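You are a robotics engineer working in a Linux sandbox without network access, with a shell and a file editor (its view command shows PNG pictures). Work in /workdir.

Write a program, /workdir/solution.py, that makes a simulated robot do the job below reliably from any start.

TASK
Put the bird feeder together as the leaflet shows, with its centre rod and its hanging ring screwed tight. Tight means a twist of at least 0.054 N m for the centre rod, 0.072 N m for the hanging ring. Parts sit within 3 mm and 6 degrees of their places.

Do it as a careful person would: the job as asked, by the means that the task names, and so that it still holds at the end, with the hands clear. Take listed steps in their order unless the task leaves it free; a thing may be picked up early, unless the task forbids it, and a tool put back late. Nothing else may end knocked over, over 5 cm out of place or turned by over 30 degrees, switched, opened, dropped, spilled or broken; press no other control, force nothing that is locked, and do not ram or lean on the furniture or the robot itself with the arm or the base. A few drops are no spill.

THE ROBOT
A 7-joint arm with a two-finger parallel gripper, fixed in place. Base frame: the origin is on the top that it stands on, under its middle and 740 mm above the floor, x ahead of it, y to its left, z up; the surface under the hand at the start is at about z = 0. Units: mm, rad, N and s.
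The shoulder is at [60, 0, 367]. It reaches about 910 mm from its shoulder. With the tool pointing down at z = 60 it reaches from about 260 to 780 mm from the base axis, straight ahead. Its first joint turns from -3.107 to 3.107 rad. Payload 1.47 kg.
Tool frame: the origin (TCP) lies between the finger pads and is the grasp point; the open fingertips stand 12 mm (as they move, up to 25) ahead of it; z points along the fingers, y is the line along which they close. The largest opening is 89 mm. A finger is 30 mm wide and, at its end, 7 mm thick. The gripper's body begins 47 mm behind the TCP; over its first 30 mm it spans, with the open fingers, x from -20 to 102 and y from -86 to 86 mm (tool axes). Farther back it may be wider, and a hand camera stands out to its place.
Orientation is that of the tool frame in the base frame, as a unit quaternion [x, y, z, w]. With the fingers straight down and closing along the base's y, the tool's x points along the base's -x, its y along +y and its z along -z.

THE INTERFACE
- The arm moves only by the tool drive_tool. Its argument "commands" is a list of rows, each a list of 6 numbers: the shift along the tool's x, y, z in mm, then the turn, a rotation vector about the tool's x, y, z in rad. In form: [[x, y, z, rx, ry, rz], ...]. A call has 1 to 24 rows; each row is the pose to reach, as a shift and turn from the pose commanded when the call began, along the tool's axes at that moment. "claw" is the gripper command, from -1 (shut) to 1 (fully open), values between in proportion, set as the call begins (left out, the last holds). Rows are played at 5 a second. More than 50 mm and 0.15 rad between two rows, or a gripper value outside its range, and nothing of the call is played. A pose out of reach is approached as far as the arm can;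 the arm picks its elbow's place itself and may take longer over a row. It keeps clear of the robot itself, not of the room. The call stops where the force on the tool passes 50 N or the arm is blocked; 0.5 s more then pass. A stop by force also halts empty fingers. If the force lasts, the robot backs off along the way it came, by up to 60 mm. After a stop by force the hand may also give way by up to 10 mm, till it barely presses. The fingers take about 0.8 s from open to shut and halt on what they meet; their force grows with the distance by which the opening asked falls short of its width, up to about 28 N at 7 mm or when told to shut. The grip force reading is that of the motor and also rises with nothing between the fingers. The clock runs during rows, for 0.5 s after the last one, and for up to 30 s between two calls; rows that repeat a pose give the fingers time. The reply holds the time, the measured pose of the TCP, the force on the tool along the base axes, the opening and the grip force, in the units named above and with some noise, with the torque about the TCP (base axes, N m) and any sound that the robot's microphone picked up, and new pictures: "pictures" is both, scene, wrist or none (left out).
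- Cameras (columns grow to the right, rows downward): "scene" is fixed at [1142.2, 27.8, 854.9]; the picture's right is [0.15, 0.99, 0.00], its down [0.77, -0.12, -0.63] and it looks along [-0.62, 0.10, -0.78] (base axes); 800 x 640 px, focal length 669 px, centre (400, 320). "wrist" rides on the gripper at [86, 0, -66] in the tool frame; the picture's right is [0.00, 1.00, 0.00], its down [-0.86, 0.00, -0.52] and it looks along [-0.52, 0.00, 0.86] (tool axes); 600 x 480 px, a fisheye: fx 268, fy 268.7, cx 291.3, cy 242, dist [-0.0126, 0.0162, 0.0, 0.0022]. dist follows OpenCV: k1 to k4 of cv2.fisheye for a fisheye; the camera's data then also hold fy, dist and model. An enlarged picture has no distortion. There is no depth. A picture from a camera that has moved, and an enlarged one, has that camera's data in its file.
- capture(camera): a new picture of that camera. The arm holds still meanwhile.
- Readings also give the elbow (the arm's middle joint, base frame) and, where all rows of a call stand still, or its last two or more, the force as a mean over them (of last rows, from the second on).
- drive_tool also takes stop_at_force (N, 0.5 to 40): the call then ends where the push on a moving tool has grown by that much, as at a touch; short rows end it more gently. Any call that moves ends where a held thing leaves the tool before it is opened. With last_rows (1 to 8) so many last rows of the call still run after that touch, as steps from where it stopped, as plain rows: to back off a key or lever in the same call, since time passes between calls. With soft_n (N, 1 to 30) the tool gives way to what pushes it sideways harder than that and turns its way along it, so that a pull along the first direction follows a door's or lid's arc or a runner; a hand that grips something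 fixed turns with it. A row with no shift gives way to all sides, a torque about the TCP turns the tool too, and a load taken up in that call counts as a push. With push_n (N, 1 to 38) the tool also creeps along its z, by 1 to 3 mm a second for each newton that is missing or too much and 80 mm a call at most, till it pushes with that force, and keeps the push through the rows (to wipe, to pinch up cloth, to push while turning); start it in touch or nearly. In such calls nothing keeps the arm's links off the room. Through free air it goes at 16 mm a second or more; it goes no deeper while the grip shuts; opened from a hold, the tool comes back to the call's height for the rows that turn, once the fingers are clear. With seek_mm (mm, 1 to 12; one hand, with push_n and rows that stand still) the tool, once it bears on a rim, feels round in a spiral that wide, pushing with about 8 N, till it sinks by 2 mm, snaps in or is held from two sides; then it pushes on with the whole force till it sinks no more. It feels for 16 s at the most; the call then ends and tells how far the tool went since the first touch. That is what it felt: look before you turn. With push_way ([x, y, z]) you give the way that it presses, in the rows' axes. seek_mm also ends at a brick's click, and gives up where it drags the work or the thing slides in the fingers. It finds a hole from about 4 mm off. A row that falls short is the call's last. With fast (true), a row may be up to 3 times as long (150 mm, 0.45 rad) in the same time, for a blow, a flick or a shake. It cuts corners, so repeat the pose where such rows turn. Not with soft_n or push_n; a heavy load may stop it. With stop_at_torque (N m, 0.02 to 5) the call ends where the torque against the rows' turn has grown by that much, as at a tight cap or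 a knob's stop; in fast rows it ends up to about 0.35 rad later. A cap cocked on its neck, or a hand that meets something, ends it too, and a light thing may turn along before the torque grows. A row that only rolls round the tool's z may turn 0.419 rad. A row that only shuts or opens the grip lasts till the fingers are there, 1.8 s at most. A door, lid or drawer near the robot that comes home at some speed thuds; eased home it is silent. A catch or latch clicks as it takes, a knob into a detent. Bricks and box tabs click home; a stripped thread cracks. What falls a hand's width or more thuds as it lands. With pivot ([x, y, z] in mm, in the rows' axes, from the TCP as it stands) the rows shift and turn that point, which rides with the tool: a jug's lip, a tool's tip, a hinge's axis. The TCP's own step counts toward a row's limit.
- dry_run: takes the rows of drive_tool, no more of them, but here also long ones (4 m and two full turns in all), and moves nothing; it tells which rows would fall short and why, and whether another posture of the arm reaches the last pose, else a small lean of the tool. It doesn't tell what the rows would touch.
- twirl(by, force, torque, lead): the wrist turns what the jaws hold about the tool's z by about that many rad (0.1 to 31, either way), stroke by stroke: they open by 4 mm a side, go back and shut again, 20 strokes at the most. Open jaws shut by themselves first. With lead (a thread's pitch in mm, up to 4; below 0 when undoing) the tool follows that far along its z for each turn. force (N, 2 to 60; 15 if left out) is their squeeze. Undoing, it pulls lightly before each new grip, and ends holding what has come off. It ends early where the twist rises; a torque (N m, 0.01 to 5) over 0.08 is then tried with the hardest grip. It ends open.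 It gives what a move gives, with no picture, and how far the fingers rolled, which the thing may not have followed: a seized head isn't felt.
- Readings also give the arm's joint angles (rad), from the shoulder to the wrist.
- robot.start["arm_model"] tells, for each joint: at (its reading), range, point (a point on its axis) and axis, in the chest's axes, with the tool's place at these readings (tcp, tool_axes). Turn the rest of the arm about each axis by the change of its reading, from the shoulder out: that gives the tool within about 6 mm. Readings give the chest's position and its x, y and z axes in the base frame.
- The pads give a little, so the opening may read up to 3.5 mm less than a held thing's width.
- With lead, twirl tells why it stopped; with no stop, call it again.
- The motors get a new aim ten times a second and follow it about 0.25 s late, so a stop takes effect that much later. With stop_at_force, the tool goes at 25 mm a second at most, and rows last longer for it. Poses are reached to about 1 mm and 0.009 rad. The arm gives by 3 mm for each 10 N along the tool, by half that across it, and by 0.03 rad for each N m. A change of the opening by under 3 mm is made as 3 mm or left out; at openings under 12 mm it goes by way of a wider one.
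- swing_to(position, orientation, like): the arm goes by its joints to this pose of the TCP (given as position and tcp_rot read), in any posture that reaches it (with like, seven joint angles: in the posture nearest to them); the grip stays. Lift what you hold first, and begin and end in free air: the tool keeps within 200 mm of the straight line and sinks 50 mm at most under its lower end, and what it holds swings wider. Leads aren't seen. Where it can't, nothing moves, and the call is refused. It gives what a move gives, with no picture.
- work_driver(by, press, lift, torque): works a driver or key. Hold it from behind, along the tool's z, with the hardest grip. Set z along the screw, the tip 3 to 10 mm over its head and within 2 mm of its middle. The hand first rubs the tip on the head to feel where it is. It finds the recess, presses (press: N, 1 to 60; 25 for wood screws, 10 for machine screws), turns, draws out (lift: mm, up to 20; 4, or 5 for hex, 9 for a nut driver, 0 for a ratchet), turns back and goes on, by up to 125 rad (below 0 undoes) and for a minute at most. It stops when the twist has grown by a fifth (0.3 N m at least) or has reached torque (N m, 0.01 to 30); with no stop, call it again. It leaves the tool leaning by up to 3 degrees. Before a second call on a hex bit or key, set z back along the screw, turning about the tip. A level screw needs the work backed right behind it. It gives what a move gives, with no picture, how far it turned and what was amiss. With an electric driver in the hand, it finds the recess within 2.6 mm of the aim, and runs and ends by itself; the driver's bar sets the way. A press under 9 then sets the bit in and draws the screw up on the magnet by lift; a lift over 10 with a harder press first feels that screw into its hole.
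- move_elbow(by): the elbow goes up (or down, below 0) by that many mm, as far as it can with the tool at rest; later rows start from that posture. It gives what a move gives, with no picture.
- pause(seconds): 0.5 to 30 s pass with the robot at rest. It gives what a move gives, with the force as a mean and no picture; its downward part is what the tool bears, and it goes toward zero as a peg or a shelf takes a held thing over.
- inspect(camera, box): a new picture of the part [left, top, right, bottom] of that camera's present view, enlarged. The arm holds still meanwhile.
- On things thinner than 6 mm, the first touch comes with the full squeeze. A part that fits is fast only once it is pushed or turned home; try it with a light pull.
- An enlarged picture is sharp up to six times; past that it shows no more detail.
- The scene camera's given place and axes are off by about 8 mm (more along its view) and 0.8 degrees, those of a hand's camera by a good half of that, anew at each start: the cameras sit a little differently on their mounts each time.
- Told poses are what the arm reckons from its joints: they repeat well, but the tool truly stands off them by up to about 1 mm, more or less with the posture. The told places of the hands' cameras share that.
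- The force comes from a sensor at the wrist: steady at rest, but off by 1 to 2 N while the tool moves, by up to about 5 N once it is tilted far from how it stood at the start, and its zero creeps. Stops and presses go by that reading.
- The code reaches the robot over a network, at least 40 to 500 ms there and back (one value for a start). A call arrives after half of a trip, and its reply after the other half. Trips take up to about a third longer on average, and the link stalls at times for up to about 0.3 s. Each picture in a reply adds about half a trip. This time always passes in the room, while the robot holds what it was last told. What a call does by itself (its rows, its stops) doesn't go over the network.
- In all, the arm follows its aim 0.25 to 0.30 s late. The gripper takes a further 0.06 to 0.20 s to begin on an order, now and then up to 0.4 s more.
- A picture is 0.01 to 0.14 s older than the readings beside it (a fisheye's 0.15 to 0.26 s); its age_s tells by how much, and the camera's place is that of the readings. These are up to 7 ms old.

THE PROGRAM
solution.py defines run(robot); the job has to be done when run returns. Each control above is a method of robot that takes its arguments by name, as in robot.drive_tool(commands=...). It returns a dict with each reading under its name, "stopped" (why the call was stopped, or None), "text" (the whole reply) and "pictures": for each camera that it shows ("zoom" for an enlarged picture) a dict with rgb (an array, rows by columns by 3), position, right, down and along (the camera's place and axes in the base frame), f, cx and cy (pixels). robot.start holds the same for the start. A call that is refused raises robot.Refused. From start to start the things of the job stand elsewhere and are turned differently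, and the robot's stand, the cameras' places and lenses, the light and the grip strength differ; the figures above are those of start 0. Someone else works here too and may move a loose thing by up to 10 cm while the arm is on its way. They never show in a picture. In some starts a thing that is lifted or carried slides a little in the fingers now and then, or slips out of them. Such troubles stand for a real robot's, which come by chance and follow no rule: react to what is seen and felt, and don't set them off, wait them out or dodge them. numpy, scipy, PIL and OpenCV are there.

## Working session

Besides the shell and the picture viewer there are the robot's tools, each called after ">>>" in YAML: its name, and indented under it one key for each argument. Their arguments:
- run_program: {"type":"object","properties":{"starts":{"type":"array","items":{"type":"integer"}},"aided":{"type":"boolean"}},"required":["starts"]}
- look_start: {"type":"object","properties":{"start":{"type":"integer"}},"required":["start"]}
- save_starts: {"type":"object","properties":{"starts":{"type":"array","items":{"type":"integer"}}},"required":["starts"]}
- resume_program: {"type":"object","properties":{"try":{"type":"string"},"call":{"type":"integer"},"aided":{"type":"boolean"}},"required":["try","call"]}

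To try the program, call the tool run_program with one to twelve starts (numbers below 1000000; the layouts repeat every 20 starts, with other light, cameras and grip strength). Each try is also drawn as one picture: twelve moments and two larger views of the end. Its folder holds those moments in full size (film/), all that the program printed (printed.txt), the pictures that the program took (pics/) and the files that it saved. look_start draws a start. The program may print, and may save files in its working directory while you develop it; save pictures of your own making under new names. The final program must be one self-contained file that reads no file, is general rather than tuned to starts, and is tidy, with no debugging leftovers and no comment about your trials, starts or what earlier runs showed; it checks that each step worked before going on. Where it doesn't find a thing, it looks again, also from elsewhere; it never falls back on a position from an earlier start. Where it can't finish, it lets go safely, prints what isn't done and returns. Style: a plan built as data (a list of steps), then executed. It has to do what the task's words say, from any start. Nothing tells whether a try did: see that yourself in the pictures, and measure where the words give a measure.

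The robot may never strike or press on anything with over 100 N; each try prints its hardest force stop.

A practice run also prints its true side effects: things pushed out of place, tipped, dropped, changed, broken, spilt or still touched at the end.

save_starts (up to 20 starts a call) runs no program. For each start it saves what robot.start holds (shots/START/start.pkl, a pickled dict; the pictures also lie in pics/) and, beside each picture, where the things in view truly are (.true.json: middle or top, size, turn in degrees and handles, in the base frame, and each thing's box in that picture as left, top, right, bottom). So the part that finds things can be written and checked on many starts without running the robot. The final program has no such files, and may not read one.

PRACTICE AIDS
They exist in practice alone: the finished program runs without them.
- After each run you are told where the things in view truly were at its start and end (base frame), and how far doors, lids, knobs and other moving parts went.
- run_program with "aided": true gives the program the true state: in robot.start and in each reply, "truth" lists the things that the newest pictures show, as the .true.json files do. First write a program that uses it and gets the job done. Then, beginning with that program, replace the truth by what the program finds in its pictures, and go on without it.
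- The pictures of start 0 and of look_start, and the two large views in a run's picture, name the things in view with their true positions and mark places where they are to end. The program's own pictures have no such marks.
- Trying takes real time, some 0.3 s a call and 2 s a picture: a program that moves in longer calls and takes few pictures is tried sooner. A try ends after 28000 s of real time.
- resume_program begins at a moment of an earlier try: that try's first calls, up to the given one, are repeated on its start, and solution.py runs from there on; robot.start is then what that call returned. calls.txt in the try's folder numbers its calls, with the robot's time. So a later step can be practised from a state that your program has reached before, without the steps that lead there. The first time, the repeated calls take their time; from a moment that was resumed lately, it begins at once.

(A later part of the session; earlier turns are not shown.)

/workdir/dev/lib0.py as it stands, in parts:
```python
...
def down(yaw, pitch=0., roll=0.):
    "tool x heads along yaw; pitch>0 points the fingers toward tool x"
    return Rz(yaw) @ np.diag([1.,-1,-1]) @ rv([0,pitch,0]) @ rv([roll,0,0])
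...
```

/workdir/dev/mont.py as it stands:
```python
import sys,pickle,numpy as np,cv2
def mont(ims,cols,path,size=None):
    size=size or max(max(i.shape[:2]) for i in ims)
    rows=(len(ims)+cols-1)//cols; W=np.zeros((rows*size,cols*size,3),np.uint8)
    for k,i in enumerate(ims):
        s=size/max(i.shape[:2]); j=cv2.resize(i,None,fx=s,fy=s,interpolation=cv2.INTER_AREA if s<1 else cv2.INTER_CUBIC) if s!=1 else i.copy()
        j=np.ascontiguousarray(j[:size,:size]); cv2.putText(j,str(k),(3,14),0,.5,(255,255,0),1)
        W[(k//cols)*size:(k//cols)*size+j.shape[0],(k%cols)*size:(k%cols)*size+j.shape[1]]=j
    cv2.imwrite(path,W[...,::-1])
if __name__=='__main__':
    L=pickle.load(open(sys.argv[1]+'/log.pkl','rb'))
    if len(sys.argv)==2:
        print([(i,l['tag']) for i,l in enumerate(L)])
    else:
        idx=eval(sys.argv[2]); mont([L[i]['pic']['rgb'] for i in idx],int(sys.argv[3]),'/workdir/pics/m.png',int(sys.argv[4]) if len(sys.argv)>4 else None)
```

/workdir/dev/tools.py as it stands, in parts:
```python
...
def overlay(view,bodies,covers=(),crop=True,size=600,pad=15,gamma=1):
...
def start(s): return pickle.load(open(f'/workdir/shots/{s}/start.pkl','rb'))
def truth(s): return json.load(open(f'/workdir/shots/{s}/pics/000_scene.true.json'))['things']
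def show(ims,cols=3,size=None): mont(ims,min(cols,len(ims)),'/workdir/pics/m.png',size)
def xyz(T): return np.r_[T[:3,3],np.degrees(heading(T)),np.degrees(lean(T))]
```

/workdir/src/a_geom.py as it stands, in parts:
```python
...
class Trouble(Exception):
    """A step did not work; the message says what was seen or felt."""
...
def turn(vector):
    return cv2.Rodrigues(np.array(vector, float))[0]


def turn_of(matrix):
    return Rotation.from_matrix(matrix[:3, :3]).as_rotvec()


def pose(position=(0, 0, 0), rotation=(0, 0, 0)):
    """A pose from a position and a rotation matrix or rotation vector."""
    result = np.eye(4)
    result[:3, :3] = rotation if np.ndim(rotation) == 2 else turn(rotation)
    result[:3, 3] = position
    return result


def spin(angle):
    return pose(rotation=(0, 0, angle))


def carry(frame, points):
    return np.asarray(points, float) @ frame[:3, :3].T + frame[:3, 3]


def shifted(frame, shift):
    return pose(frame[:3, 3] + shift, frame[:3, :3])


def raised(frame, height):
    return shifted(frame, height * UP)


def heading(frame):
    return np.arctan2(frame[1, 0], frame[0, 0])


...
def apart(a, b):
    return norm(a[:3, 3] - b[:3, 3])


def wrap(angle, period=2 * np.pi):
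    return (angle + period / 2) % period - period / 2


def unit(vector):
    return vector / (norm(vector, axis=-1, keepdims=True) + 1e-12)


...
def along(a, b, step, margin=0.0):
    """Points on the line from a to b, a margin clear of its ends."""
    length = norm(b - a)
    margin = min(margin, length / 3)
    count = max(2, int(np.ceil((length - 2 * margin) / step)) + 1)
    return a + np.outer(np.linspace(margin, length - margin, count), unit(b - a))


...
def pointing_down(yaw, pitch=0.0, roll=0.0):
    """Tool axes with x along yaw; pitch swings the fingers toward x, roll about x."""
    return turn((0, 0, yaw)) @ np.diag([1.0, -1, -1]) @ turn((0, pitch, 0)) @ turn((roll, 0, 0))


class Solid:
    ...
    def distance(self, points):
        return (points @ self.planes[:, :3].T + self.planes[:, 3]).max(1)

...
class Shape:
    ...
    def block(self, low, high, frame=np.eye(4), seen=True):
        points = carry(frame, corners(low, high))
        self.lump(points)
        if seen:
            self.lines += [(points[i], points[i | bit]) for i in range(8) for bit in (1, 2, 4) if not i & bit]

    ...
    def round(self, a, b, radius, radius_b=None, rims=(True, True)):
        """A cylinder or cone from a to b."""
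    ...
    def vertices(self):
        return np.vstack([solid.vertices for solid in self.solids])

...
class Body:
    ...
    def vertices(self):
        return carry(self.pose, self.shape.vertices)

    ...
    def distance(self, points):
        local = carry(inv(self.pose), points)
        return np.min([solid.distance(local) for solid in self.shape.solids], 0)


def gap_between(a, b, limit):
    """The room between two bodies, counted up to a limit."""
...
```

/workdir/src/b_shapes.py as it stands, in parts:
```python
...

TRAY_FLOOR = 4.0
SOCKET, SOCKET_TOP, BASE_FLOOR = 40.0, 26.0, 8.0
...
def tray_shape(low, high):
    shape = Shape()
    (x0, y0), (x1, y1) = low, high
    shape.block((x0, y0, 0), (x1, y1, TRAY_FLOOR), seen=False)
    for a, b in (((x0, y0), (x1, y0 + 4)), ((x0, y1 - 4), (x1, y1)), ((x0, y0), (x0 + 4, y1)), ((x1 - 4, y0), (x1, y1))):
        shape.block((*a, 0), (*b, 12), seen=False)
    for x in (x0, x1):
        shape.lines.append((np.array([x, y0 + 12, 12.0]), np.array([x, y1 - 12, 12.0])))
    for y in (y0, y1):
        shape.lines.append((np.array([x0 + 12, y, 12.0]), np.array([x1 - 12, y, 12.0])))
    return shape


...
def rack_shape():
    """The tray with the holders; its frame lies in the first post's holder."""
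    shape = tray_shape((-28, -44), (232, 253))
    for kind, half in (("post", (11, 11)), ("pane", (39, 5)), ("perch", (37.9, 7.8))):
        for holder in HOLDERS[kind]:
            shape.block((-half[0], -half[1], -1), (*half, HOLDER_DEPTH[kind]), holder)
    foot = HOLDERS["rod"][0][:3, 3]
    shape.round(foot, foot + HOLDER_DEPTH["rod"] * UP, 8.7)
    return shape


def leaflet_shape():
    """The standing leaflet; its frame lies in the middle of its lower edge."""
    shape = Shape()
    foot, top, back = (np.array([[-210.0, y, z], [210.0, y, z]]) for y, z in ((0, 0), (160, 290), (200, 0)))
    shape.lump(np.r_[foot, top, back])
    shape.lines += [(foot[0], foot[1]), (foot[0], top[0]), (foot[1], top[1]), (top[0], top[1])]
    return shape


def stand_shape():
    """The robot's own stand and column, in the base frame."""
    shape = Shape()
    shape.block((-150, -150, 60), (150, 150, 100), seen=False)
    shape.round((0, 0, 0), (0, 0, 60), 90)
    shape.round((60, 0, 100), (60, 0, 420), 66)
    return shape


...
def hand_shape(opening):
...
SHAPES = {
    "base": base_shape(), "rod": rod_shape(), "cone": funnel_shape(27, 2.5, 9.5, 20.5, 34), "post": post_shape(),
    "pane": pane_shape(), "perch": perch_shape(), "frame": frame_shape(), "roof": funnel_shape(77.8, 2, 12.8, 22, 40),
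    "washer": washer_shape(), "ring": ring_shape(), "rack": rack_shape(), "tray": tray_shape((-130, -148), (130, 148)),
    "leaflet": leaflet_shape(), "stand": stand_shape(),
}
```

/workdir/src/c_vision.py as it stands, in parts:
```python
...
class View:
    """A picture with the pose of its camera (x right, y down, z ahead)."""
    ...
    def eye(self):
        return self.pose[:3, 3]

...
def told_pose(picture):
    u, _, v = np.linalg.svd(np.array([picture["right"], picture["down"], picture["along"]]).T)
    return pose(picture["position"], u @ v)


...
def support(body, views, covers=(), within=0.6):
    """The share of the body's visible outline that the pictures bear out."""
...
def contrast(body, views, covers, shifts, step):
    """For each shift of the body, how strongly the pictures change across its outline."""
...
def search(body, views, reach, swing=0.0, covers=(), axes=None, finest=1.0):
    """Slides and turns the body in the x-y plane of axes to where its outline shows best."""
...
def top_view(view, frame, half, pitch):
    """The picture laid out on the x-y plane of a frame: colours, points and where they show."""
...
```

View /workdir/pics/m.png

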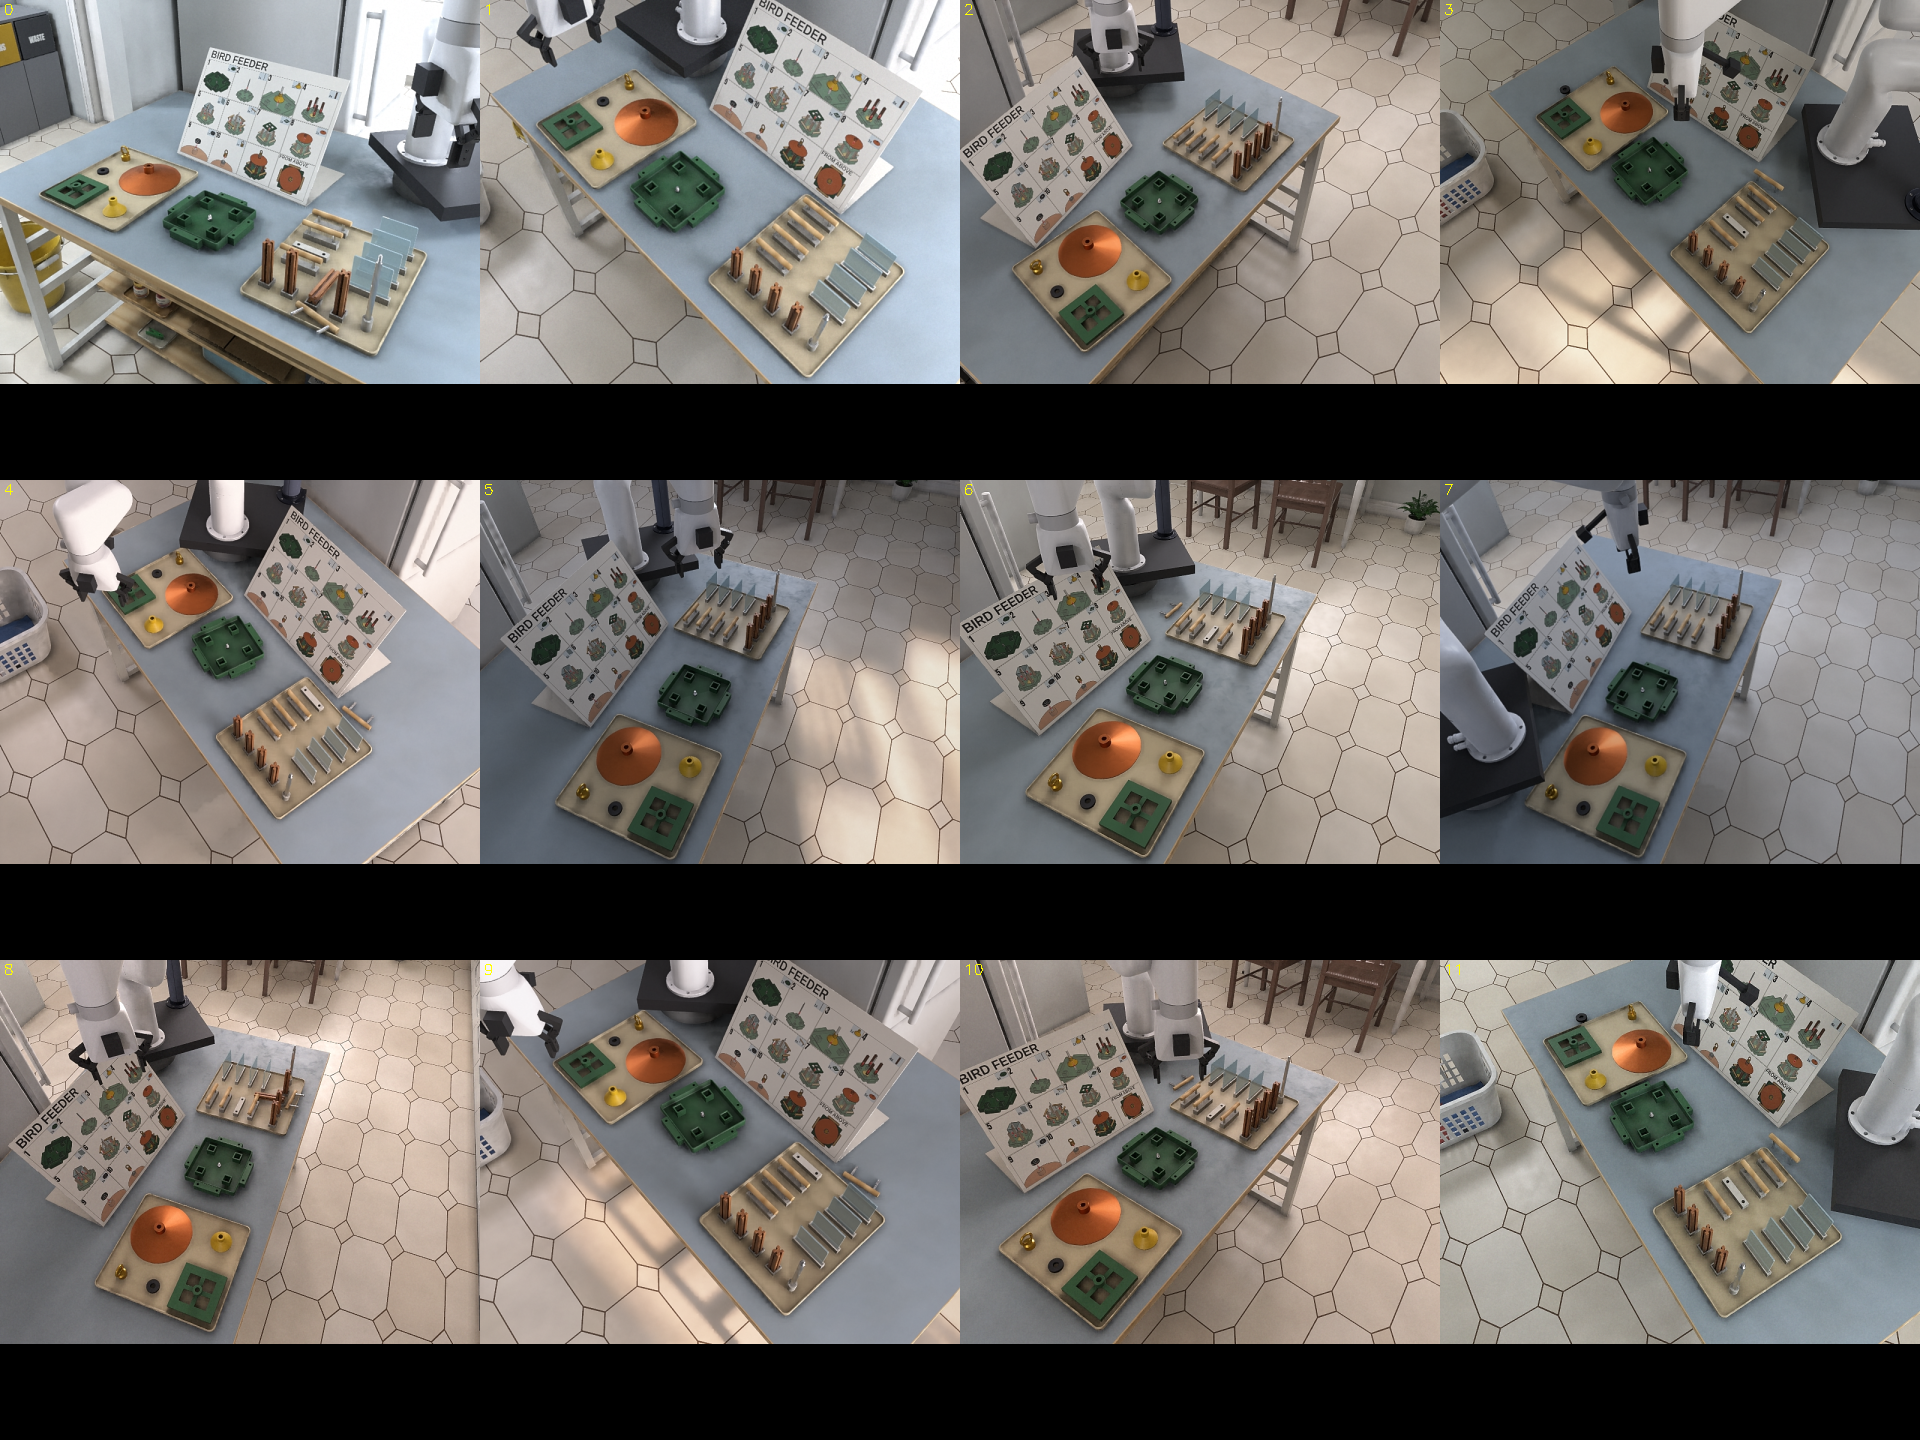

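```bash
cd /workdir; python3 - <<'E'
import re
p='src/b_shapes.py'; s=open(p).read()
s=s.replace("shape.block((*a, 0), (*b, 12), seen=False)","shape.block((*a, 0), (*b, TRAY_RIM), seen=False)")
s=s.replace("12.0])","TRAY_RIM])").replace("TRAY_FLOOR = 4.0","TRAY_FLOOR, TRAY_RIM = 4.0, 11.0")
s=s.replace("tray_shape((-28, -44), (232, 253))","tray_shape((-31.2, -49.7), (225.8, 246))").replace("tray_shape((-130, -148), (130, 148))","tray_shape((-128.5, -148.5), (128.5, 148.5))")
s=s.replace("np.array([[-210.0, y, z], [210.0, y, z]]) for y, z in ((0, 0), (160, 290), (200, 0))","np.array([[-208.0, y, z], [208.0, y, z]]) for y, z in ((0, 0), (140, 267), (200, 0))")
s=s.replace("""    shape.block((-150, -150, 60), (150, 150, 100), seen=False)
    shape.round((0, 0, 0), (0, 0, 60), 90)
    shape.round((60, 0, 100), (60, 0, 420), 66)""","""    shape.block((-177, -133, 70), (150, 225, 110))
    shape.round((0, 0, 0), (0, 0, 70), 100, rims=(False, False))
    shape.round((60, 0, 110), (60, 0, 420), 66, rims=(False, False))""")
open(p,'w').write(s)
E
cat dev/t2.py; python3 -c "
exec(open('dev/tools.py').read())
ims=[]
for s in [2,4,9,25,44,1]:
    v=View(start(s)['pictures']['scene']); ims.append(overlay(v,[Body(SHAPES['stand'],np.eye(4))],pad=30))
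show(ims,3,500)
"
```

```text
from tools import *
from scipy.optimize import minimize
L4=pickle.load(open('/workdir/runs/004_start0/log.pkl','rb')); L5=pickle.load(open('/workdir/runs/005_start0/log.pkl','rb'))
def ray(v,u): return unit(v.pose[:3,:3]@np.r_[(np.array(u)-v.middle)/v.focal,1])
def tri(obs):
    A=0;b=0
    for v,u in obs: d=ray(v,u); P=np.eye(3)-np.outer(d,d); A=A+P; b=b+P@v.eye
    return np.linalg.solve(A,b)
def at(v,u,z): d=ray(v,u); return v.eye+d*(z-v.eye[2])/d[2]
S={s:View(start(s)['pictures']['scene']) for s in(0,20,4,1,2,3,5,6,8,9,21,22,23,24,25,26,28,29,41,44,45,48)}
w=oldview(L4[10])
print('stand corner',tri([(S[0],(424,136)),(S[20],(611,410)),(w,(197,490))]))
def fitbox(build,x,views,steps):
    for st in steps:
        def sc(x): return sum(contrast(b,[v],[],np.zeros((1,3)),st)[0] for v in views for b in [build(x)])
        for rep in range(2):
            for i in range(len(x)):
                c=[x+np.eye(len(x))[i]*d*st*.5 for d in range(-4,5)]; x=max(c,key=sc)
    return x
def stand(x):
    s=Shape(); s.block((x[0],x[2],x[4]),(x[1],x[3],x[5])); return Body(s,np.eye(4))
x=fitbox(stand,np.array([-150,150,-150,215,65,100.]),[S[k] for k in(0,20,4,1,2,3,5,8,9,22,25,29)],(12,6,3)); print('stand',x)
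rackT=pose((431.45,254.64,0),(0,0,rad(135)))
def rk(x): return Body(tray_shape(x[:2],x[2:4]),raised(rackT,x[4]))
y=fitbox(rk,np.array([-31,-48,227,250,0.]),[oldview(L4[k]) for k in(10,11,12,14,15,16,17,18)],(2,1,.6)); print('rack',y)
def tr(x): return Body(tray_shape(-x[:2],x[:2]),pose(x[2:5],(0,0,rad(133))))
y2=fitbox(tr,np.array([130,148,711.6,-141.8,0.]),[oldview(L5[k]) for k in(14,19,24,29,18,23,28,33)],(2,1,.6)); print('tray',y2)
for n,p in dict(frame=(815.5,-130.25),roof=(640.3,-154.25),cone=(729.5,-30.3),washer=(756,-216.75),ring=(696,-272.75)).items(): print(n,carry(inv(tr(y2).pose),(*p,0))[:2])
def lf(x):
    s=Shape(); foot,top,back=(np.array([[-x[0],y,z],[x[0],y,z]]) for y,z in((0,0),(x[1],x[2]),(x[1]+10,0))); s.lump(np.r_[foot,top,back]); s.lines+=[(foot[0],foot[1]),(foot[0],top[0]),(foot[1],top[1]),(top[0],top[1])]
    return Body(s,rackT@pose((x[3],x[4],0),(0,0,x[5]/210)))
a,b=at(S[0],(146,404),0),at(S[0],(304,234),0); print('foot',carry(inv(rackT),[a,b]), 'top right',carry(inv(rackT),tri([(S[0],(205,89)),(S[20],(648,101))])))
z=fitbox(lf,np.array([208,175,262,-268,297,26.]),[S[0],S[20],oldview(L4[0]),oldview(L5[14]),oldview(L5[13]),oldview(L4[9]),oldview(L5[19]),oldview(L5[11])],(12,6,3,2)); print('leaflet',z)
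show([overlay(v,[stand(x),lf(z),rk(y)][:n],crop=False,size=560) for v,n in((S[0],3),(S[20],3),(w,3),(S[5],1),(S[22],1),(oldview(L4[0]),3))])
```

View /workdir/pics/m.png

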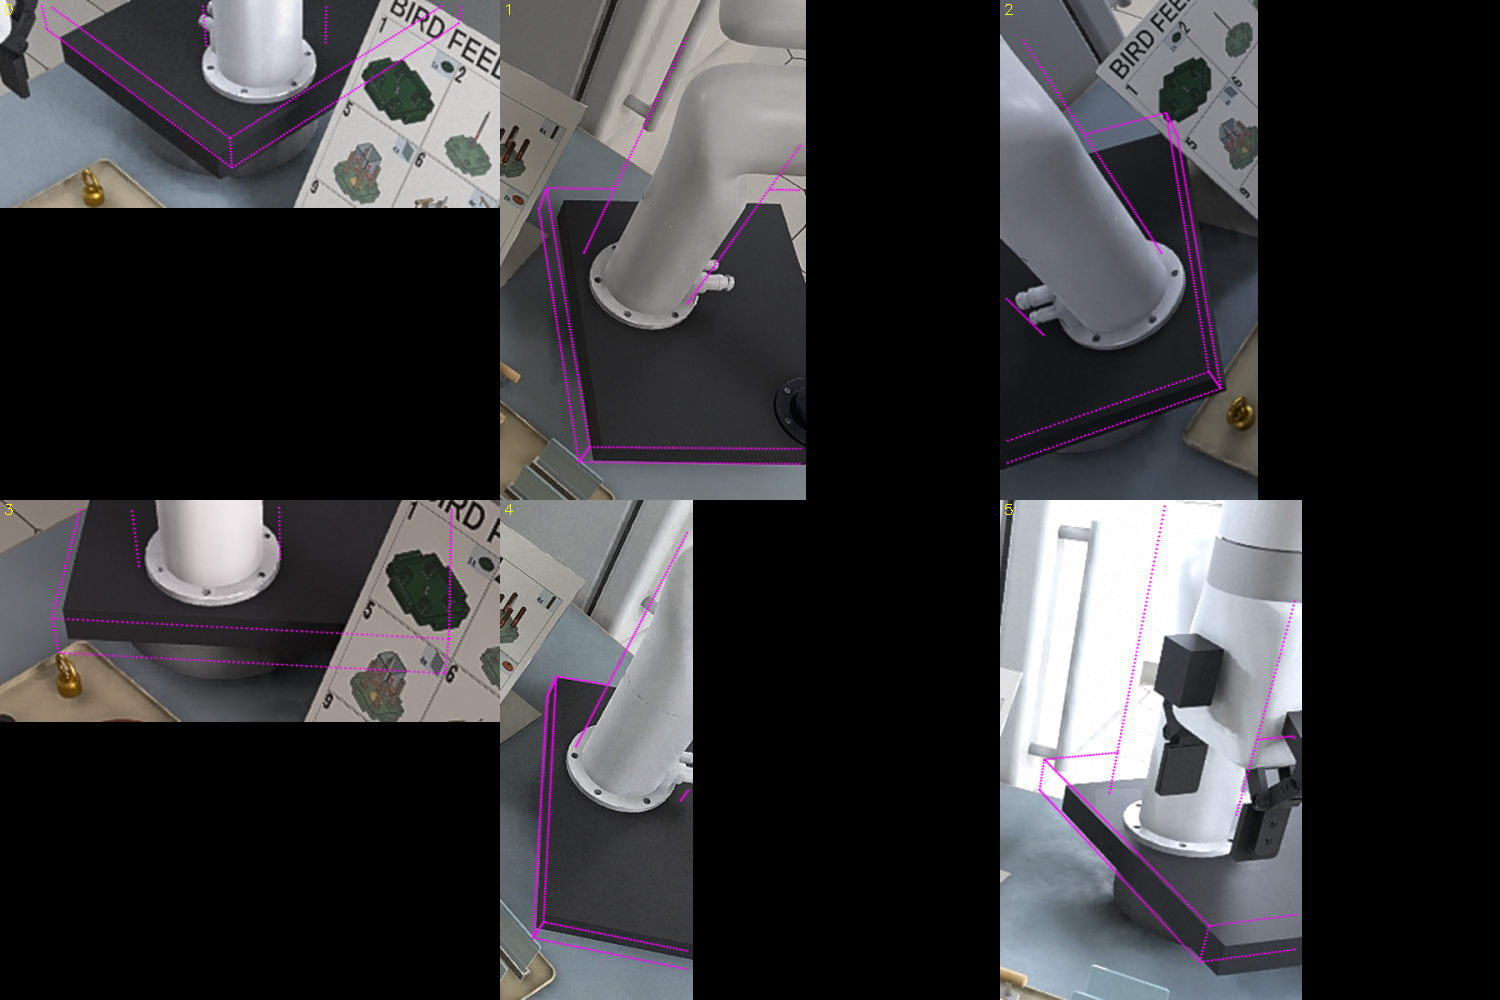

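```bash
cd /workdir; sed -i 's/shape.block((-177, -133, 70), (150, 225, 110))/shape.block((-177, -130, 70), (147, 222, 102), seen=False)/; s/shape.round((60, 0, 110), (60, 0, 420), 66/shape.round((60, 0, 102), (60, 0, 420), 60/' src/b_shapes.py
cat > src/d_arm.py <<'E'

# ---------------------------------------------------------------- the arm

WIDEST = 89.0
LINK_RADIUS = 58.0
LINE, SWING = "line", "swing"


class Joints:
    """The arm's model: where its tool and links stand at given joint angles."""

    def __init__(self, start):
        model = start["arm_model"]
        chest = pose(start["chest position"], np.array(start["chest axes"]).T)
        self.points = carry(chest, model["point"])
        self.axes = unit(np.array(model["axis"]) @ chest[:3, :3].T)
        self.tool = chest @ pose(model["tcp"], np.array(model["tool_axes"]).T)
        self.at = np.array(model["at"])
        self.low, self.high = np.array(model["range"]).T + [[0.08], [-0.08]]

    def forward(self, angles):
        """The tool's pose, and a point and the direction of each joint's axis."""
        rotation, shift, points, axes = np.eye(3), np.zeros(3), [], []
        for point, axis, angle in zip(self.points, self.axes, angles - self.at):
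            points.append(rotation @ point + shift)
            axes.append(rotation @ axis)
            rotation = rotation @ turn(axis * angle)
            shift = points[-1] - rotation @ point
        return pose(shift, rotation) @ self.tool, np.array(points), np.array(axes)

    def bearing(self, point):
        return np.arctan2(*(point - self.points[0])[1::-1])

    def wrist_turn(self, tool):
        """About how far the last joint stands from its middle at a tool pose."""
        level = turn(np.cross(tool[:3, 2], -UP)) @ tool[:3, :3]
        return wrap(self.bearing(carry(tool, (0, 0, -200))) - heading(level))

    def solve(self, tool, near=None):
        """Joint angles for a tool pose with the elbow upright, or None."""
        angles = near
        if near is None:
            angles = np.array([self.bearing(carry(tool, (0, 0, -200))), 0, 0, 2.1, 0, 1.1, self.wrist_turn(tool)])
        for _ in range(25):
            now, points, axes = self.forward(angles)
            miss = np.r_[(tool - now)[:3, 3] / 300, cv2.Rodrigues(tool[:3, :3] @ now[:3, :3].T)[0][:, 0], -angles[2]]
            if norm(miss) < 1e-3:
                return angles
            slopes = np.r_[np.cross(axes, now[:3, 3] - points).T / 300, axes.T, np.eye(7)[2:3]]
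            step = np.linalg.solve(slopes.T @ slopes + 1e-4 * np.eye(7), slopes.T @ miss)
            angles = np.clip(angles + step * min(1.0, 0.5 / norm(step)), self.low, self.high)
        return None

    def strain(self, angles):
        """How awkward a posture is: near a joint's end, stretched out, or with the wrist in line."""
        room = np.minimum(angles - self.low, self.high - angles)
        return np.maximum(0.45 - room, 0).sum() + max(0.45 - abs(angles[5]), 0) + max(0.75 - angles[3], 0)

    def links(self, angles):
        """Points along the middle of the forearm and the wrist."""
        tool, points, _ = self.forward(angles)
        chain = [points[3], points[5], carry(tool, (0, 0, -245)), carry(tool, (0, 0, -190))]
        return np.vstack([along(a, b, 30) for a, b in zip(chain, chain[1:])])


def between(start, goal, share):
    """The pose at a share of the straight way from start to goal."""
    return start @ pose(share * carry(inv(start), goal[:3, 3]), share * turn_of(inv(start) @ goal))


class Slipped(Trouble):
    """The part in the fingers has left them."""


class Arm:
    """Moves the arm, works the fingers and takes pictures."""

    def __init__(self, robot):
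        self.robot = robot
        self.joints = Joints(robot.start)
        self.held, self.width = None, 0.0
        self.read(robot.start)
        self.mount = inv(self.tool) @ told_pose(robot.start["pictures"]["wrist"])
        self.lens = View(robot.start["pictures"]["wrist"])

    def read(self, reply):
        self.tool = pose(reply["position"], Rotation.from_quat(reply["tcp_rot"]).as_matrix())
        self.angles = np.array(reply["joint angles"])
        self.opening = reply["finger_gap"]
        self.force, self.moment = np.array(reply["ft_force"]), np.array(reply["moment"])
        self.stopped = reply["stopped"]
        if self.held and (self.opening < self.width - min(4.5, 0.8 * self.width) or "left the" in (self.stopped or "")):
            self.held = None
            raise Slipped("the part slipped out of the fingers")
        return reply

    @property
    def hand(self):
        return Body(hand_shape(round(self.opening)), self.tool)

    @property
    def load(self):
        """The part in the fingers, where it is now."""
        return Body(self.held.shape, self.tool @ self.held.pose)

    def drive(self, rows, **options):
        rows = [[float(value) for value in row] for row in rows]
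        return self.read(self.robot.drive_tool(commands=rows, **options))

    def line(self, goal, stride=35.0, rest=1, **options):
        """Goes straight to a pose; tells whether it got there without a stop."""
        while True:
            change = inv(self.tool) @ goal
            row = np.r_[change[:3, 3], turn_of(change)]
            count = int(max(norm(row[:3]) / stride, norm(row[3:]) / 0.13)) + 1
            shares = np.minimum(np.arange(1, count + rest + 1) / count, 1)[:24]
            self.drive(np.outer(shares, row), **options)
            if self.stopped or shares[-1] == 1:
                return not self.stopped

    def settle(self, goal, point=(0, 0, 0), within=0.25):
        """Goes to a pose and corrects until a point of the tool is where it should be."""
        self.line(goal)
        for _ in range(3):
            miss = carry(goal, point) - carry(self.tool, point)
            if self.stopped or norm(miss) < within:
                return
            self.line(shifted(self.tool, miss))

    def swing(self, goal, angles):
        orientation = Rotation.from_matrix(goal[:3, :3]).as_quat()
        self.read(self.robot.swing_to(position=goal[:3, 3].tolist(), orientation=orientation.tolist(), like=angles.tolist()))

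    def fingers(self, opening):
        self.drive([np.zeros(6)] * 2, claw=float(np.clip(2 * opening / WIDEST - 1, -1, 1)))

    def covers(self):
        return [self.hand] + ([self.load] if self.held else [])

    def look(self, points=None, margin=12.0):
        """A picture of the hand camera, enlarged around the points if any are given."""
        picture = None
        if points is not None:
            lens = self.lens
            pixels = lens.pixels(carry(inv(self.tool @ self.mount), np.atleast_2d(points)))
            half = np.ptp(pixels, axis=0).max() / 2 + margin * lens.focal[0] / norm(np.mean(points, 0) - carry(self.tool, self.mount[:3, 3]))
            half = np.clip(half, 30, 190)
            middle = np.clip((pixels.min(0) + pixels.max(0)) / 2, half, lens.size - half)
            box = np.r_[middle - half, middle + half].astype(int).tolist()
            picture = self.robot.inspect(camera="wrist", box=box)["pictures"]["zoom"]
        picture = picture or self.robot.capture(camera="wrist")["pictures"]["wrist"]
        return View(picture, self.tool, self.mount, [self.hand])


class Space:
    """What stands on the table, and the ways that keep clear of it."""

    def __init__(self, arm):
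        self.arm, self.joints = arm, arm.joints
        self.things = {"stand": Body(SHAPES["stand"], np.eye(4))}

    def others(self, *names):
        return [body for name, body in self.things.items() if name not in names]

    def clear(self, body, margin, skip=()):
        """Whether a body keeps a margin from the table and the things, and more from the leaflet."""
        if body.vertices[:, 2].min() < min(margin, 10):
            return False
        for name, other in self.things.items():
            need = margin + ROUGHLY_KNOWN.get(name, 0)
            if name not in skip and gap_between(body, other, need) < need:
                return False
        return True

    def free(self, tool, angles, opening, held, margin, skip=()):
        """Whether the arm, the hand and its load are all clear at one pose."""
        links = self.joints.links(angles)
        tall = [body for name, body in self.things.items() if name in ("leaflet", "rod")]
        if min([links[:, 2].min()] + [body.distance(links).min() for body in tall]) < LINK_RADIUS + margin:
            return False
        bodies = [Body(hand_shape(round(opening)), tool)] + ([Body(held.shape, tool @ held.pose)] if held else [])
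        return all(self.clear(body, margin, skip) for body in bodies)

    def leg(self, start, angles, goal):
        """How the arm can go from one pose to another: (manner, goal, its angles), or None."""
        ends = self.joints.solve(goal)
        if ends is None:
            return None
        straight = abs(ends - angles).max() < 0.7 and abs(angles[2]) < 0.35
        length = max(apart(start, goal), 200 * abs(ends - angles).max())
        for share in np.linspace(0, 1, int(length / 18) + 2)[1:]:
            now = angles + share * (ends - angles)
            tool = between(start, goal, share) if straight else self.joints.forward(now)[0]
            margin = np.clip(0.25 * length * min(share, 1 - share), 3, 12 if straight else 30)
            if not self.free(tool, now, self.arm.opening, self.arm.held, margin):
                return None
        return LINE if straight else SWING, goal, ends

    def route(self, goal):
        """The legs of a clear way to a pose: as low and as direct as the things allow."""
        start, known = self.arm.tool, {}

        def exits(tool):
            lifts = [(h, raised(tool, h)) for h in (0, 50, 110, 180, 260)]
            return lifts + [(h + 30, tool @ pose((0, 0, -h))) for h in (70, 150) if tool[2, 2] > -0.98]

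        def leg(key, a, angles, b):
            if key not in known:
                known[key] = self.leg(a, angles, b)
            return known[key]

        middles = [(0, None)] + [(cost + 150, tool) for cost, tool in self.waypoints(start, goal)]
        ways = itertools.product(enumerate(exits(start)), enumerate(middles), enumerate(exits(goal)))
        for way in sorted(ways, key=lambda way: sum(cost for _, (cost, _) in way)):
            stops = [((k, index), tool) for k, (index, (_, tool)) in enumerate(way) if index or k == 2]
            stops += [((2, 0), goal)] if way[2][0] else []
            legs, name, tool, angles = [], None, start, self.arm.angles
            for next_name, next_tool in stops:
                legs.append(leg((name, next_name), tool, angles, next_tool))
                if legs[-1] is None:
                    break
                name, (_, tool, angles) = next_name, legs[-1]
            else:
                return legs
        raise Trouble("there is no clear way for the arm")

    def waypoints(self, start, goal):
        """Poses high over the middle of the work, with the hand pointing down."""
        middle = self.things["base"].centre if "base" in self.things else start[:3, 3]
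        bearing = self.joints.bearing(middle)
        yaw = bearing - (self.joints.wrist_turn(start) + self.joints.wrist_turn(goal)) / 2
        place = self.joints.points[0][:2] + 420 * np.array([np.cos(bearing), np.sin(bearing)])
        return [(z - 350, pose((*place, z), pointing_down(yaw))) for z in (350, 430, 520)]

    def travel(self, goal):
        for manner, tool, angles in self.route(goal):
            if manner == SWING:
                self.arm.swing(tool, angles)
            else:
                self.arm.line(tool, 45)
            if self.arm.stopped or apart(self.arm.tool, tool) > 8:
                raise Trouble(f"the arm stopped on its way: {self.arm.stopped}")


ROUGHLY_KNOWN = {"leaflet": 12.0, "stand": 5.0}
E
cat > dev/t3.py <<'E'
from tools import *
import time
J=Joints(start(0))
for p,yaw,pit in [((500,40,100),0,0),((815,-130,25),0,.6),((815,-130,25),0,-.6),((870,-140,25),0,.6),((870,-140,25),0,.8),((870,-140,25),1.5,.6),((120,-150,30),-1,-.4),((120,-150,30),-1,0),((300,300,500),2,0),((500,0,500),2,0),((700,0,300),0,0)]:
    t=time.time(); T=pose(p,pointing_down(yaw,pit)); q=J.solve(T); print(p,yaw,pit,q,None if q is None else J.strain(q),time.time()-t)
q=J.solve(pose((500,0,100),pointing_down(0))); T,P,A=J.forward(q); print(P,A); print(J.links(q))
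E
cd dev; python3 t3.py
```

```text
(500, 40, 100) 0 0 [0.09 0.35 0.   2.35 0.   0.44 0.09] 0.011577611901867568 0.0013821125030517578
(815, -130, 25) 0 0.6 [-0.14  1.25  0.    1.19  0.63  0.13 -0.74] 0.31920090894947184 0.0014472007751464844
(815, -130, 25) 0 -0.6 None None 0.004275083541870117
(870, -140, 25) 0 0.6 [-0.18  1.6  -0.    0.53  0.25  0.43 -0.38] 0.30872018573721616 0.0016407966613769531
(870, -140, 25) 0 0.8 [-0.13  1.53 -0.    0.73  0.87  0.12 -0.95] 0.3472309453001038 0.0017991065979003906
(870, -140, 25) 1.5 0.6 None None 0.004060506820678711
(120, -150, 30) -1 -0.4 [-1.18  0.28  0.    2.92 -0.21  0.34  0.03] 0.40519757931009115 0.0010569095611572266
(120, -150, 30) -1 0 None None 0.004241466522216797
(300, 300, 500) 2 0 [ 0.9  -0.29 -0.    1.84 -0.    1.59 -1.1 ] 0.0 0.0007340908050537109
(500, 0, 500) 2 0 [-0.   -0.1  -0.    1.66 -0.    1.59 -2.  ] 0.0 0.0007011890411376953
(700, 0, 300) 0 0 [-0.    0.62  0.    1.25 -0.    1.27 -0.  ] 0.0 0.000865936279296875
[[ 60.1    0.11 367.  ]
 [ 60.1    0.11 367.  ]
 [159.89   0.1  642.51]
 [209.21   0.06 624.64]
 [424.03   0.06 346.76]
 [424.03   0.06 346.76]
 [499.94   0.   249.76]] [[ 0.    0.    1.  ]
 [ 0.    1.    0.  ]
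 [ 0.34 -0.    0.94]
 [ 0.    1.   -0.  ]
 [ 0.42 -0.   -0.91]
 [ 0.    1.   -0.  ]
 [ 0.    0.   -1.  ]]
[[209.21   0.06 624.64]
 [227.12   0.06 601.48]
 [245.02   0.06 578.33]
 [262.92   0.06 555.17]
 [280.82   0.06 532.01]
 [298.72   0.06 508.86]
 [316.62   0.06 485.7 ]
 [334.52   0.06 462.54]
 [352.42   0.06 439.38]
 [370.32   0.06 416.23]
 [388.22   0.06 393.07]
 [406.13   0.06 369.91]
 [424.03   0.06 346.76]
 [424.03   0.06 346.76]
 [449.33   0.04 346.16]
 [474.62   0.02 345.56]
 [499.92   0.   344.96]
 [499.92   0.   344.96]
 [499.92   0.   317.46]
 [499.92   0.   289.96]]
```

```bash
cd /workdir; python3 - <<'E'
p='src/d_arm.py'; s=open(p).read()
a=s.index("    def solve(self"); b=s.index("    def links(self")
s=s[:a]+'''    def solve(self, tool):
        """Joint angles for a tool pose with the elbow and the forearm about upright, or None."""
        angles = np.array([self.bearing(carry(tool, (0, 0, -200))), 0, 0, 2.1, 0, 1.1, self.wrist_turn(tool)])
        upright = np.diag([0, 0, 0.02, 0, 0.012, 0, 0])
        for _ in range(25):
            now, points, axes = self.forward(angles)
            miss = np.r_[(tool - now)[:3, 3] / 300, cv2.Rodrigues(tool[:3, :3] @ now[:3, :3].T)[0][:, 0]]
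            slopes = np.r_[np.cross(axes, now[:3, 3] - points).T / 300, axes.T, upright]
            step = np.linalg.solve(slopes.T @ slopes + 1e-4 * np.eye(7), slopes.T @ np.r_[miss, -upright @ angles])
            if norm(miss) < 3e-3 and norm(step) < 0.03:
                return angles
            angles = np.clip(angles + step * min(1.0, 0.5 / norm(step)), self.low, self.high)
        return None

    def strain(self, angles):
        """How awkward a posture is: near a joint's end, stretched out or twisted."""
        room = np.minimum(angles - self.low, self.high - angles)
        return np.maximum(0.45 - room, 0).sum() + max(0.75 - angles[3], 0) + 0.1 * (angles[2] ** 2 + angles[4] ** 2)

'''+s[b:]
s=s.replace("carry(tool, (0, 0, -190))]","carry(tool, (0, 0, -170))]")
open(p,'w').write(s)
E
cat >> src/c_vision.py <<'E'


def hues(rgb):
    """Red and blue against green, as logarithms: they hardly change with the light."""
    logs = np.log(rgb.astype(np.float32) + 6)
    return logs[..., [0, 2]] - logs[..., 1:2]


def likeness(rgb, kind):
    """From 0 to 1, how much each colour is that of a kind of part."""
    middle, spread = COLOURS[kind]
    return np.exp(-0.5 * (((hues(rgb) - middle) / spread) ** 2).sum(-1))


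def greenest_spot(views):
    """Where on the table the pictures show the largest patch of the base's green."""
    plane, pitch, green = pose((400, 0, 14)), 6.0, 0
    for view in views:
        colours, points, shown = top_view(view, plane, (700, 900), pitch)
        green = green + likeness(colours, "base") * shown
    green = cv2.GaussianBlur(green.astype(np.float32), (0, 0), 45 / pitch)
    return points.reshape(-1, 3)[green.argmax()] * (1, 1, 0)
E
cat >> src/b_shapes.py <<'E'

COLOURS = {"base": ((-0.55, -0.33), (0.2, 0.16))}
E
cat > dev/t4.py <<'E'
from tools import *
import time
ARR={"rack":pose((221,-90,0)),"tray":pose((-260,-15,0)),"leaflet":pose((-48,208,0))}
ims=[]
for s in eval(sys.argv[1]):
    t=time.time(); v=View(start(s)['pictures']['scene']); p=greenest_spot([v])
    b=search(Body(SHAPES['base'],pose(p)),[v],25,np.pi/4,finest=2)
    tb=[x for x in truth(s) if 'base' in x['name']][0]
    out=[]
    for k in QUARTERS:
        bs=[search(Body(SHAPES[n],b.pose@spin(k)@ARR[n]),[v],85,.25,[b],finest=3) for n in ARR]
        out.append(([float(contrast(x,[v],[b],np.zeros((1,3)),3)[0]) for x in bs],bs,k))
    out.sort(key=lambda o:-sum(o[0]))
    print(s,xyz(b.pose)[:4],tb['centre'][:2],tb['yaw'],'sup %.2f'%support(b,[v],(),2),np.array([o[0] for o in out[:2]]).ravel(),[xyz(inv(b.pose@spin(out[0][2]))@x.pose)[[0,1,3]].round() for x in out[0][1]],'%.1f'%(time.time()-t))
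    ims.append(overlay(v,[b]+out[0][1],size=480))
show(ims,4,480)
E
cd dev; python3 t3.py | head -11;  python3 t4.py "[0,1,2,3,4,5,6,8,9,20,21,22,23,24,25,26,28,29,41,44]"
```

```text
(500, 40, 100) 0 0 [0.09 0.35 0.   2.35 0.   0.44 0.09] 4.880805102943281e-11 0.0016438961029052734
(815, -130, 25) 0 0.6 [-0.28  1.25  0.15  1.23  0.09  0.08 -0.36] 0.0031555273416477604 0.0014688968658447266
(815, -130, 25) 0 -0.6 None None 0.004488706588745117
(870, -140, 25) 0 0.6 [-0.21  1.59  0.08  0.55  0.12  0.41 -0.33] 0.25803890539552904 0.001497030258178711
(870, -140, 25) 0 0.8 [-0.29  1.53  0.27  0.83  0.11  0.03 -0.49] 0.008526705984178774 0.0017514228820800781
(870, -140, 25) 1.5 0.6 None None 0.004484891891479492
(120, -150, 30) -1 -0.4 [-1.1   0.28 -0.05  2.92 -0.14  0.33 -0.02] 0.29700612758443373 0.0011789798736572266
(120, -150, 30) -1 0 None None 0.004448413848876953
(300, 300, 500) 2 0 [ 0.9  -0.29  0.    1.84 -0.    1.59 -1.1 ] 7.43119347311604e-10 0.0008561611175537109
(500, 0, 500) 2 0 [-0.   -0.1   0.    1.66 -0.    1.59 -2.  ] 6.201838514219419e-10 0.0008542537689208984
(700, 0, 300) 0 0 [-0.    0.62 -0.    1.25 -0.    1.27 -0.  ] 1.8732415390695545e-10 0.0008089542388916016
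0 [501.26  53.45   0.   -42.19] [503.0, 42.0] 139.0 sup 0.80 [0.6  0.74 0.6  0.37 0.72 0.47] [array([ 191., -112.,   -4.]), array([-280.,   -3.,   -6.]), array([-58., 208.,   4.])] 3.9
1 [570.    74.     0.    43.82] [578.0, 41.0] 134.0 sup 0.73 [0.5  0.65 0.45 0.4  0.59 0.46] [array([193., -92.,   0.]), array([-264.,   -7.,    0.]), array([-62., 174.,  -8.])] 4.1
2 [ 355.45 -355.45    0.      0.  ] [346.0, -337.0] 0.0 sup 0.78 [0.6  0.61 0.54 0.34 0.66 0.39] [array([226., -49.,   0.]), array([-245.,   17.,   -2.]), array([ 35., 217.,  -1.])] 4.3
3 [543.61  92.55   0.   -46.63] [571.0, 108.0] 132.0 sup 0.81 [0.58 0.66 0.5  0.34 0.65 0.49] [array([209., -93.,   2.]), array([-273.,  -38.,   -4.]), array([-111.,  188.,   14.])] 4.0
4 [539.1   34.9    0.    40.56] [550.0, 34.0] 132.0 sup 0.83 [0.59 0.66 0.57 0.34 0.65 0.38] [array([240., -58.,   4.]), array([-235.,   11.,    4.]), array([-37., 215.,  10.])] 3.9
5 [418.    68.9    0.    37.75] [426.0, 63.0] 38.0 sup 0.84 [0.62 0.6  0.58 0.33 0.69 0.31] [array([ 244., -101.,    7.]), array([-249.,  -71.,    9.]), array([ 61., 163.,   7.])] 3.7
6 [593.61  34.55   0.    42.19] [594.0, 37.0] 132.0 sup 0.85 [0.62 0.71 0.57 0.34 0.73 0.36] [array([226., -59.,  -1.]), array([-267.,   -2.,    2.]), array([ 13., 207.,   4.])] 3.7
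8 [553.61  11.1    0.    44.26] [553.0, 12.0] 134.0 sup 0.76 [0.64 0.72 0.57 0.36 0.74 0.43] [array([ 206., -135.,    1.]), array([-274.,  -56.,    4.]), array([-73., 159.,  -5.])] 3.7
9 [435.1   56.39   0.    42.19] [419.0, 65.0] 43.0 sup 0.81 [0.61 0.66 0.58 0.34 0.72 0.38] [array([ 234., -122.,    2.]), array([-252.,  -52.,    4.]), array([ 56., 167.,   8.])] 3.4
20 [513.1   36.9    0.   -40.56] [503.0, 42.0] 139.0 sup 0.84 [0.57 0.63 0.44 0.35 0.63 0.44] [array([ 197., -118.,   -4.]), array([-273.,    5.,   -7.]), array([-54., 213.,   3.])] 3.8
21 [571.61  41.1    0.   -46.63] [578.0, 41.0] 134.0 sup 0.86 [0.63 0.64 0.52 0.34 0.7  0.43] [array([209., -90.,   2.]), array([-278.,   -5.,    1.]), array([-61., 191.,  -2.])] 3.5
22 [ 360.35 -336.      0.      0.  ] [346.0, -337.0] 0.0 sup 0.89 [0.61 0.69 0.47 0.36 0.71 0.38] [array([227., -47.,  -1.]), array([-248.,   24.,   -2.]), array([ -0., 238.,  -3.])] 4.0
23 [576.55  98.55   0.    43.82] [571.0, 108.0] 132.0 sup 0.81 [0.54 0.65 0.56 0.36 0.6  0.6 ] [array([207., -98.,   2.]), array([-264.,  -26.,   -7.]), array([-97., 183.,  12.])] 3.3
24 [554.    31.45   0.    42.19] [550.0, 34.0] 132.0 sup 0.87 [0.66 0.74 0.55 0.38 0.71 0.44] [array([246., -63.,   2.]), array([-243.,   16.,    2.]), array([-33., 227.,   8.])] 3.5
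25 [418.    66.9    0.    37.75] [426.0, 63.0] 38.0 sup 0.87 [0.62 0.66 0.58 0.33 0.74 0.36] [array([245., -97.,   7.]), array([-252.,  -70.,    8.]), array([ 52., 167.,   7.])] 3.9
26 [589.61  49.65   0.    41.  ] [594.0, 37.0] 132.0 sup 0.88 [0.59 0.67 0.56 0.37 0.7  0.55] [array([210., -71.,  -1.]), array([-265.,    0.,    3.]), array([ 17., 210.,   3.])] 4.2
28 [539.61   2.     0.   -46.63] [553.0, 12.0] 134.0 sup 0.85 [0.58 0.68 0.61 0.36 0.7  0.49] [array([ 205., -139.,    3.]), array([-277.,  -59.,    4.]), array([-66., 164.,  -5.])] 4.0
29 [425.45  72.9    0.    42.19] [419.0, 65.0] 43.0 sup 0.77 [0.62 0.67 0.52 0.37 0.71 0.34] [array([ 232., -126.,    2.]), array([-249.,  -53.,    4.]), array([ 31., 162.,   8.])] 3.7
41 [576.55  33.45   0.   -46.63] [578.0, 41.0] 134.0 sup 0.82 [0.62 0.68 0.56 0.34 0.69 0.44] [array([208., -92.,   1.]), array([-281.,   -8.,    1.]), array([-65., 202.,  -3.])] 3.8
44 [562.19  24.9    0.    42.19] [550.0, 34.0] 132.0 sup 0.85 [0.61 0.67 0.5  0.35 0.63 0.35] [array([247., -59.,   2.]), array([-237.,   14.,    3.]), array([-35., 230.,   9.])] 3.7
```

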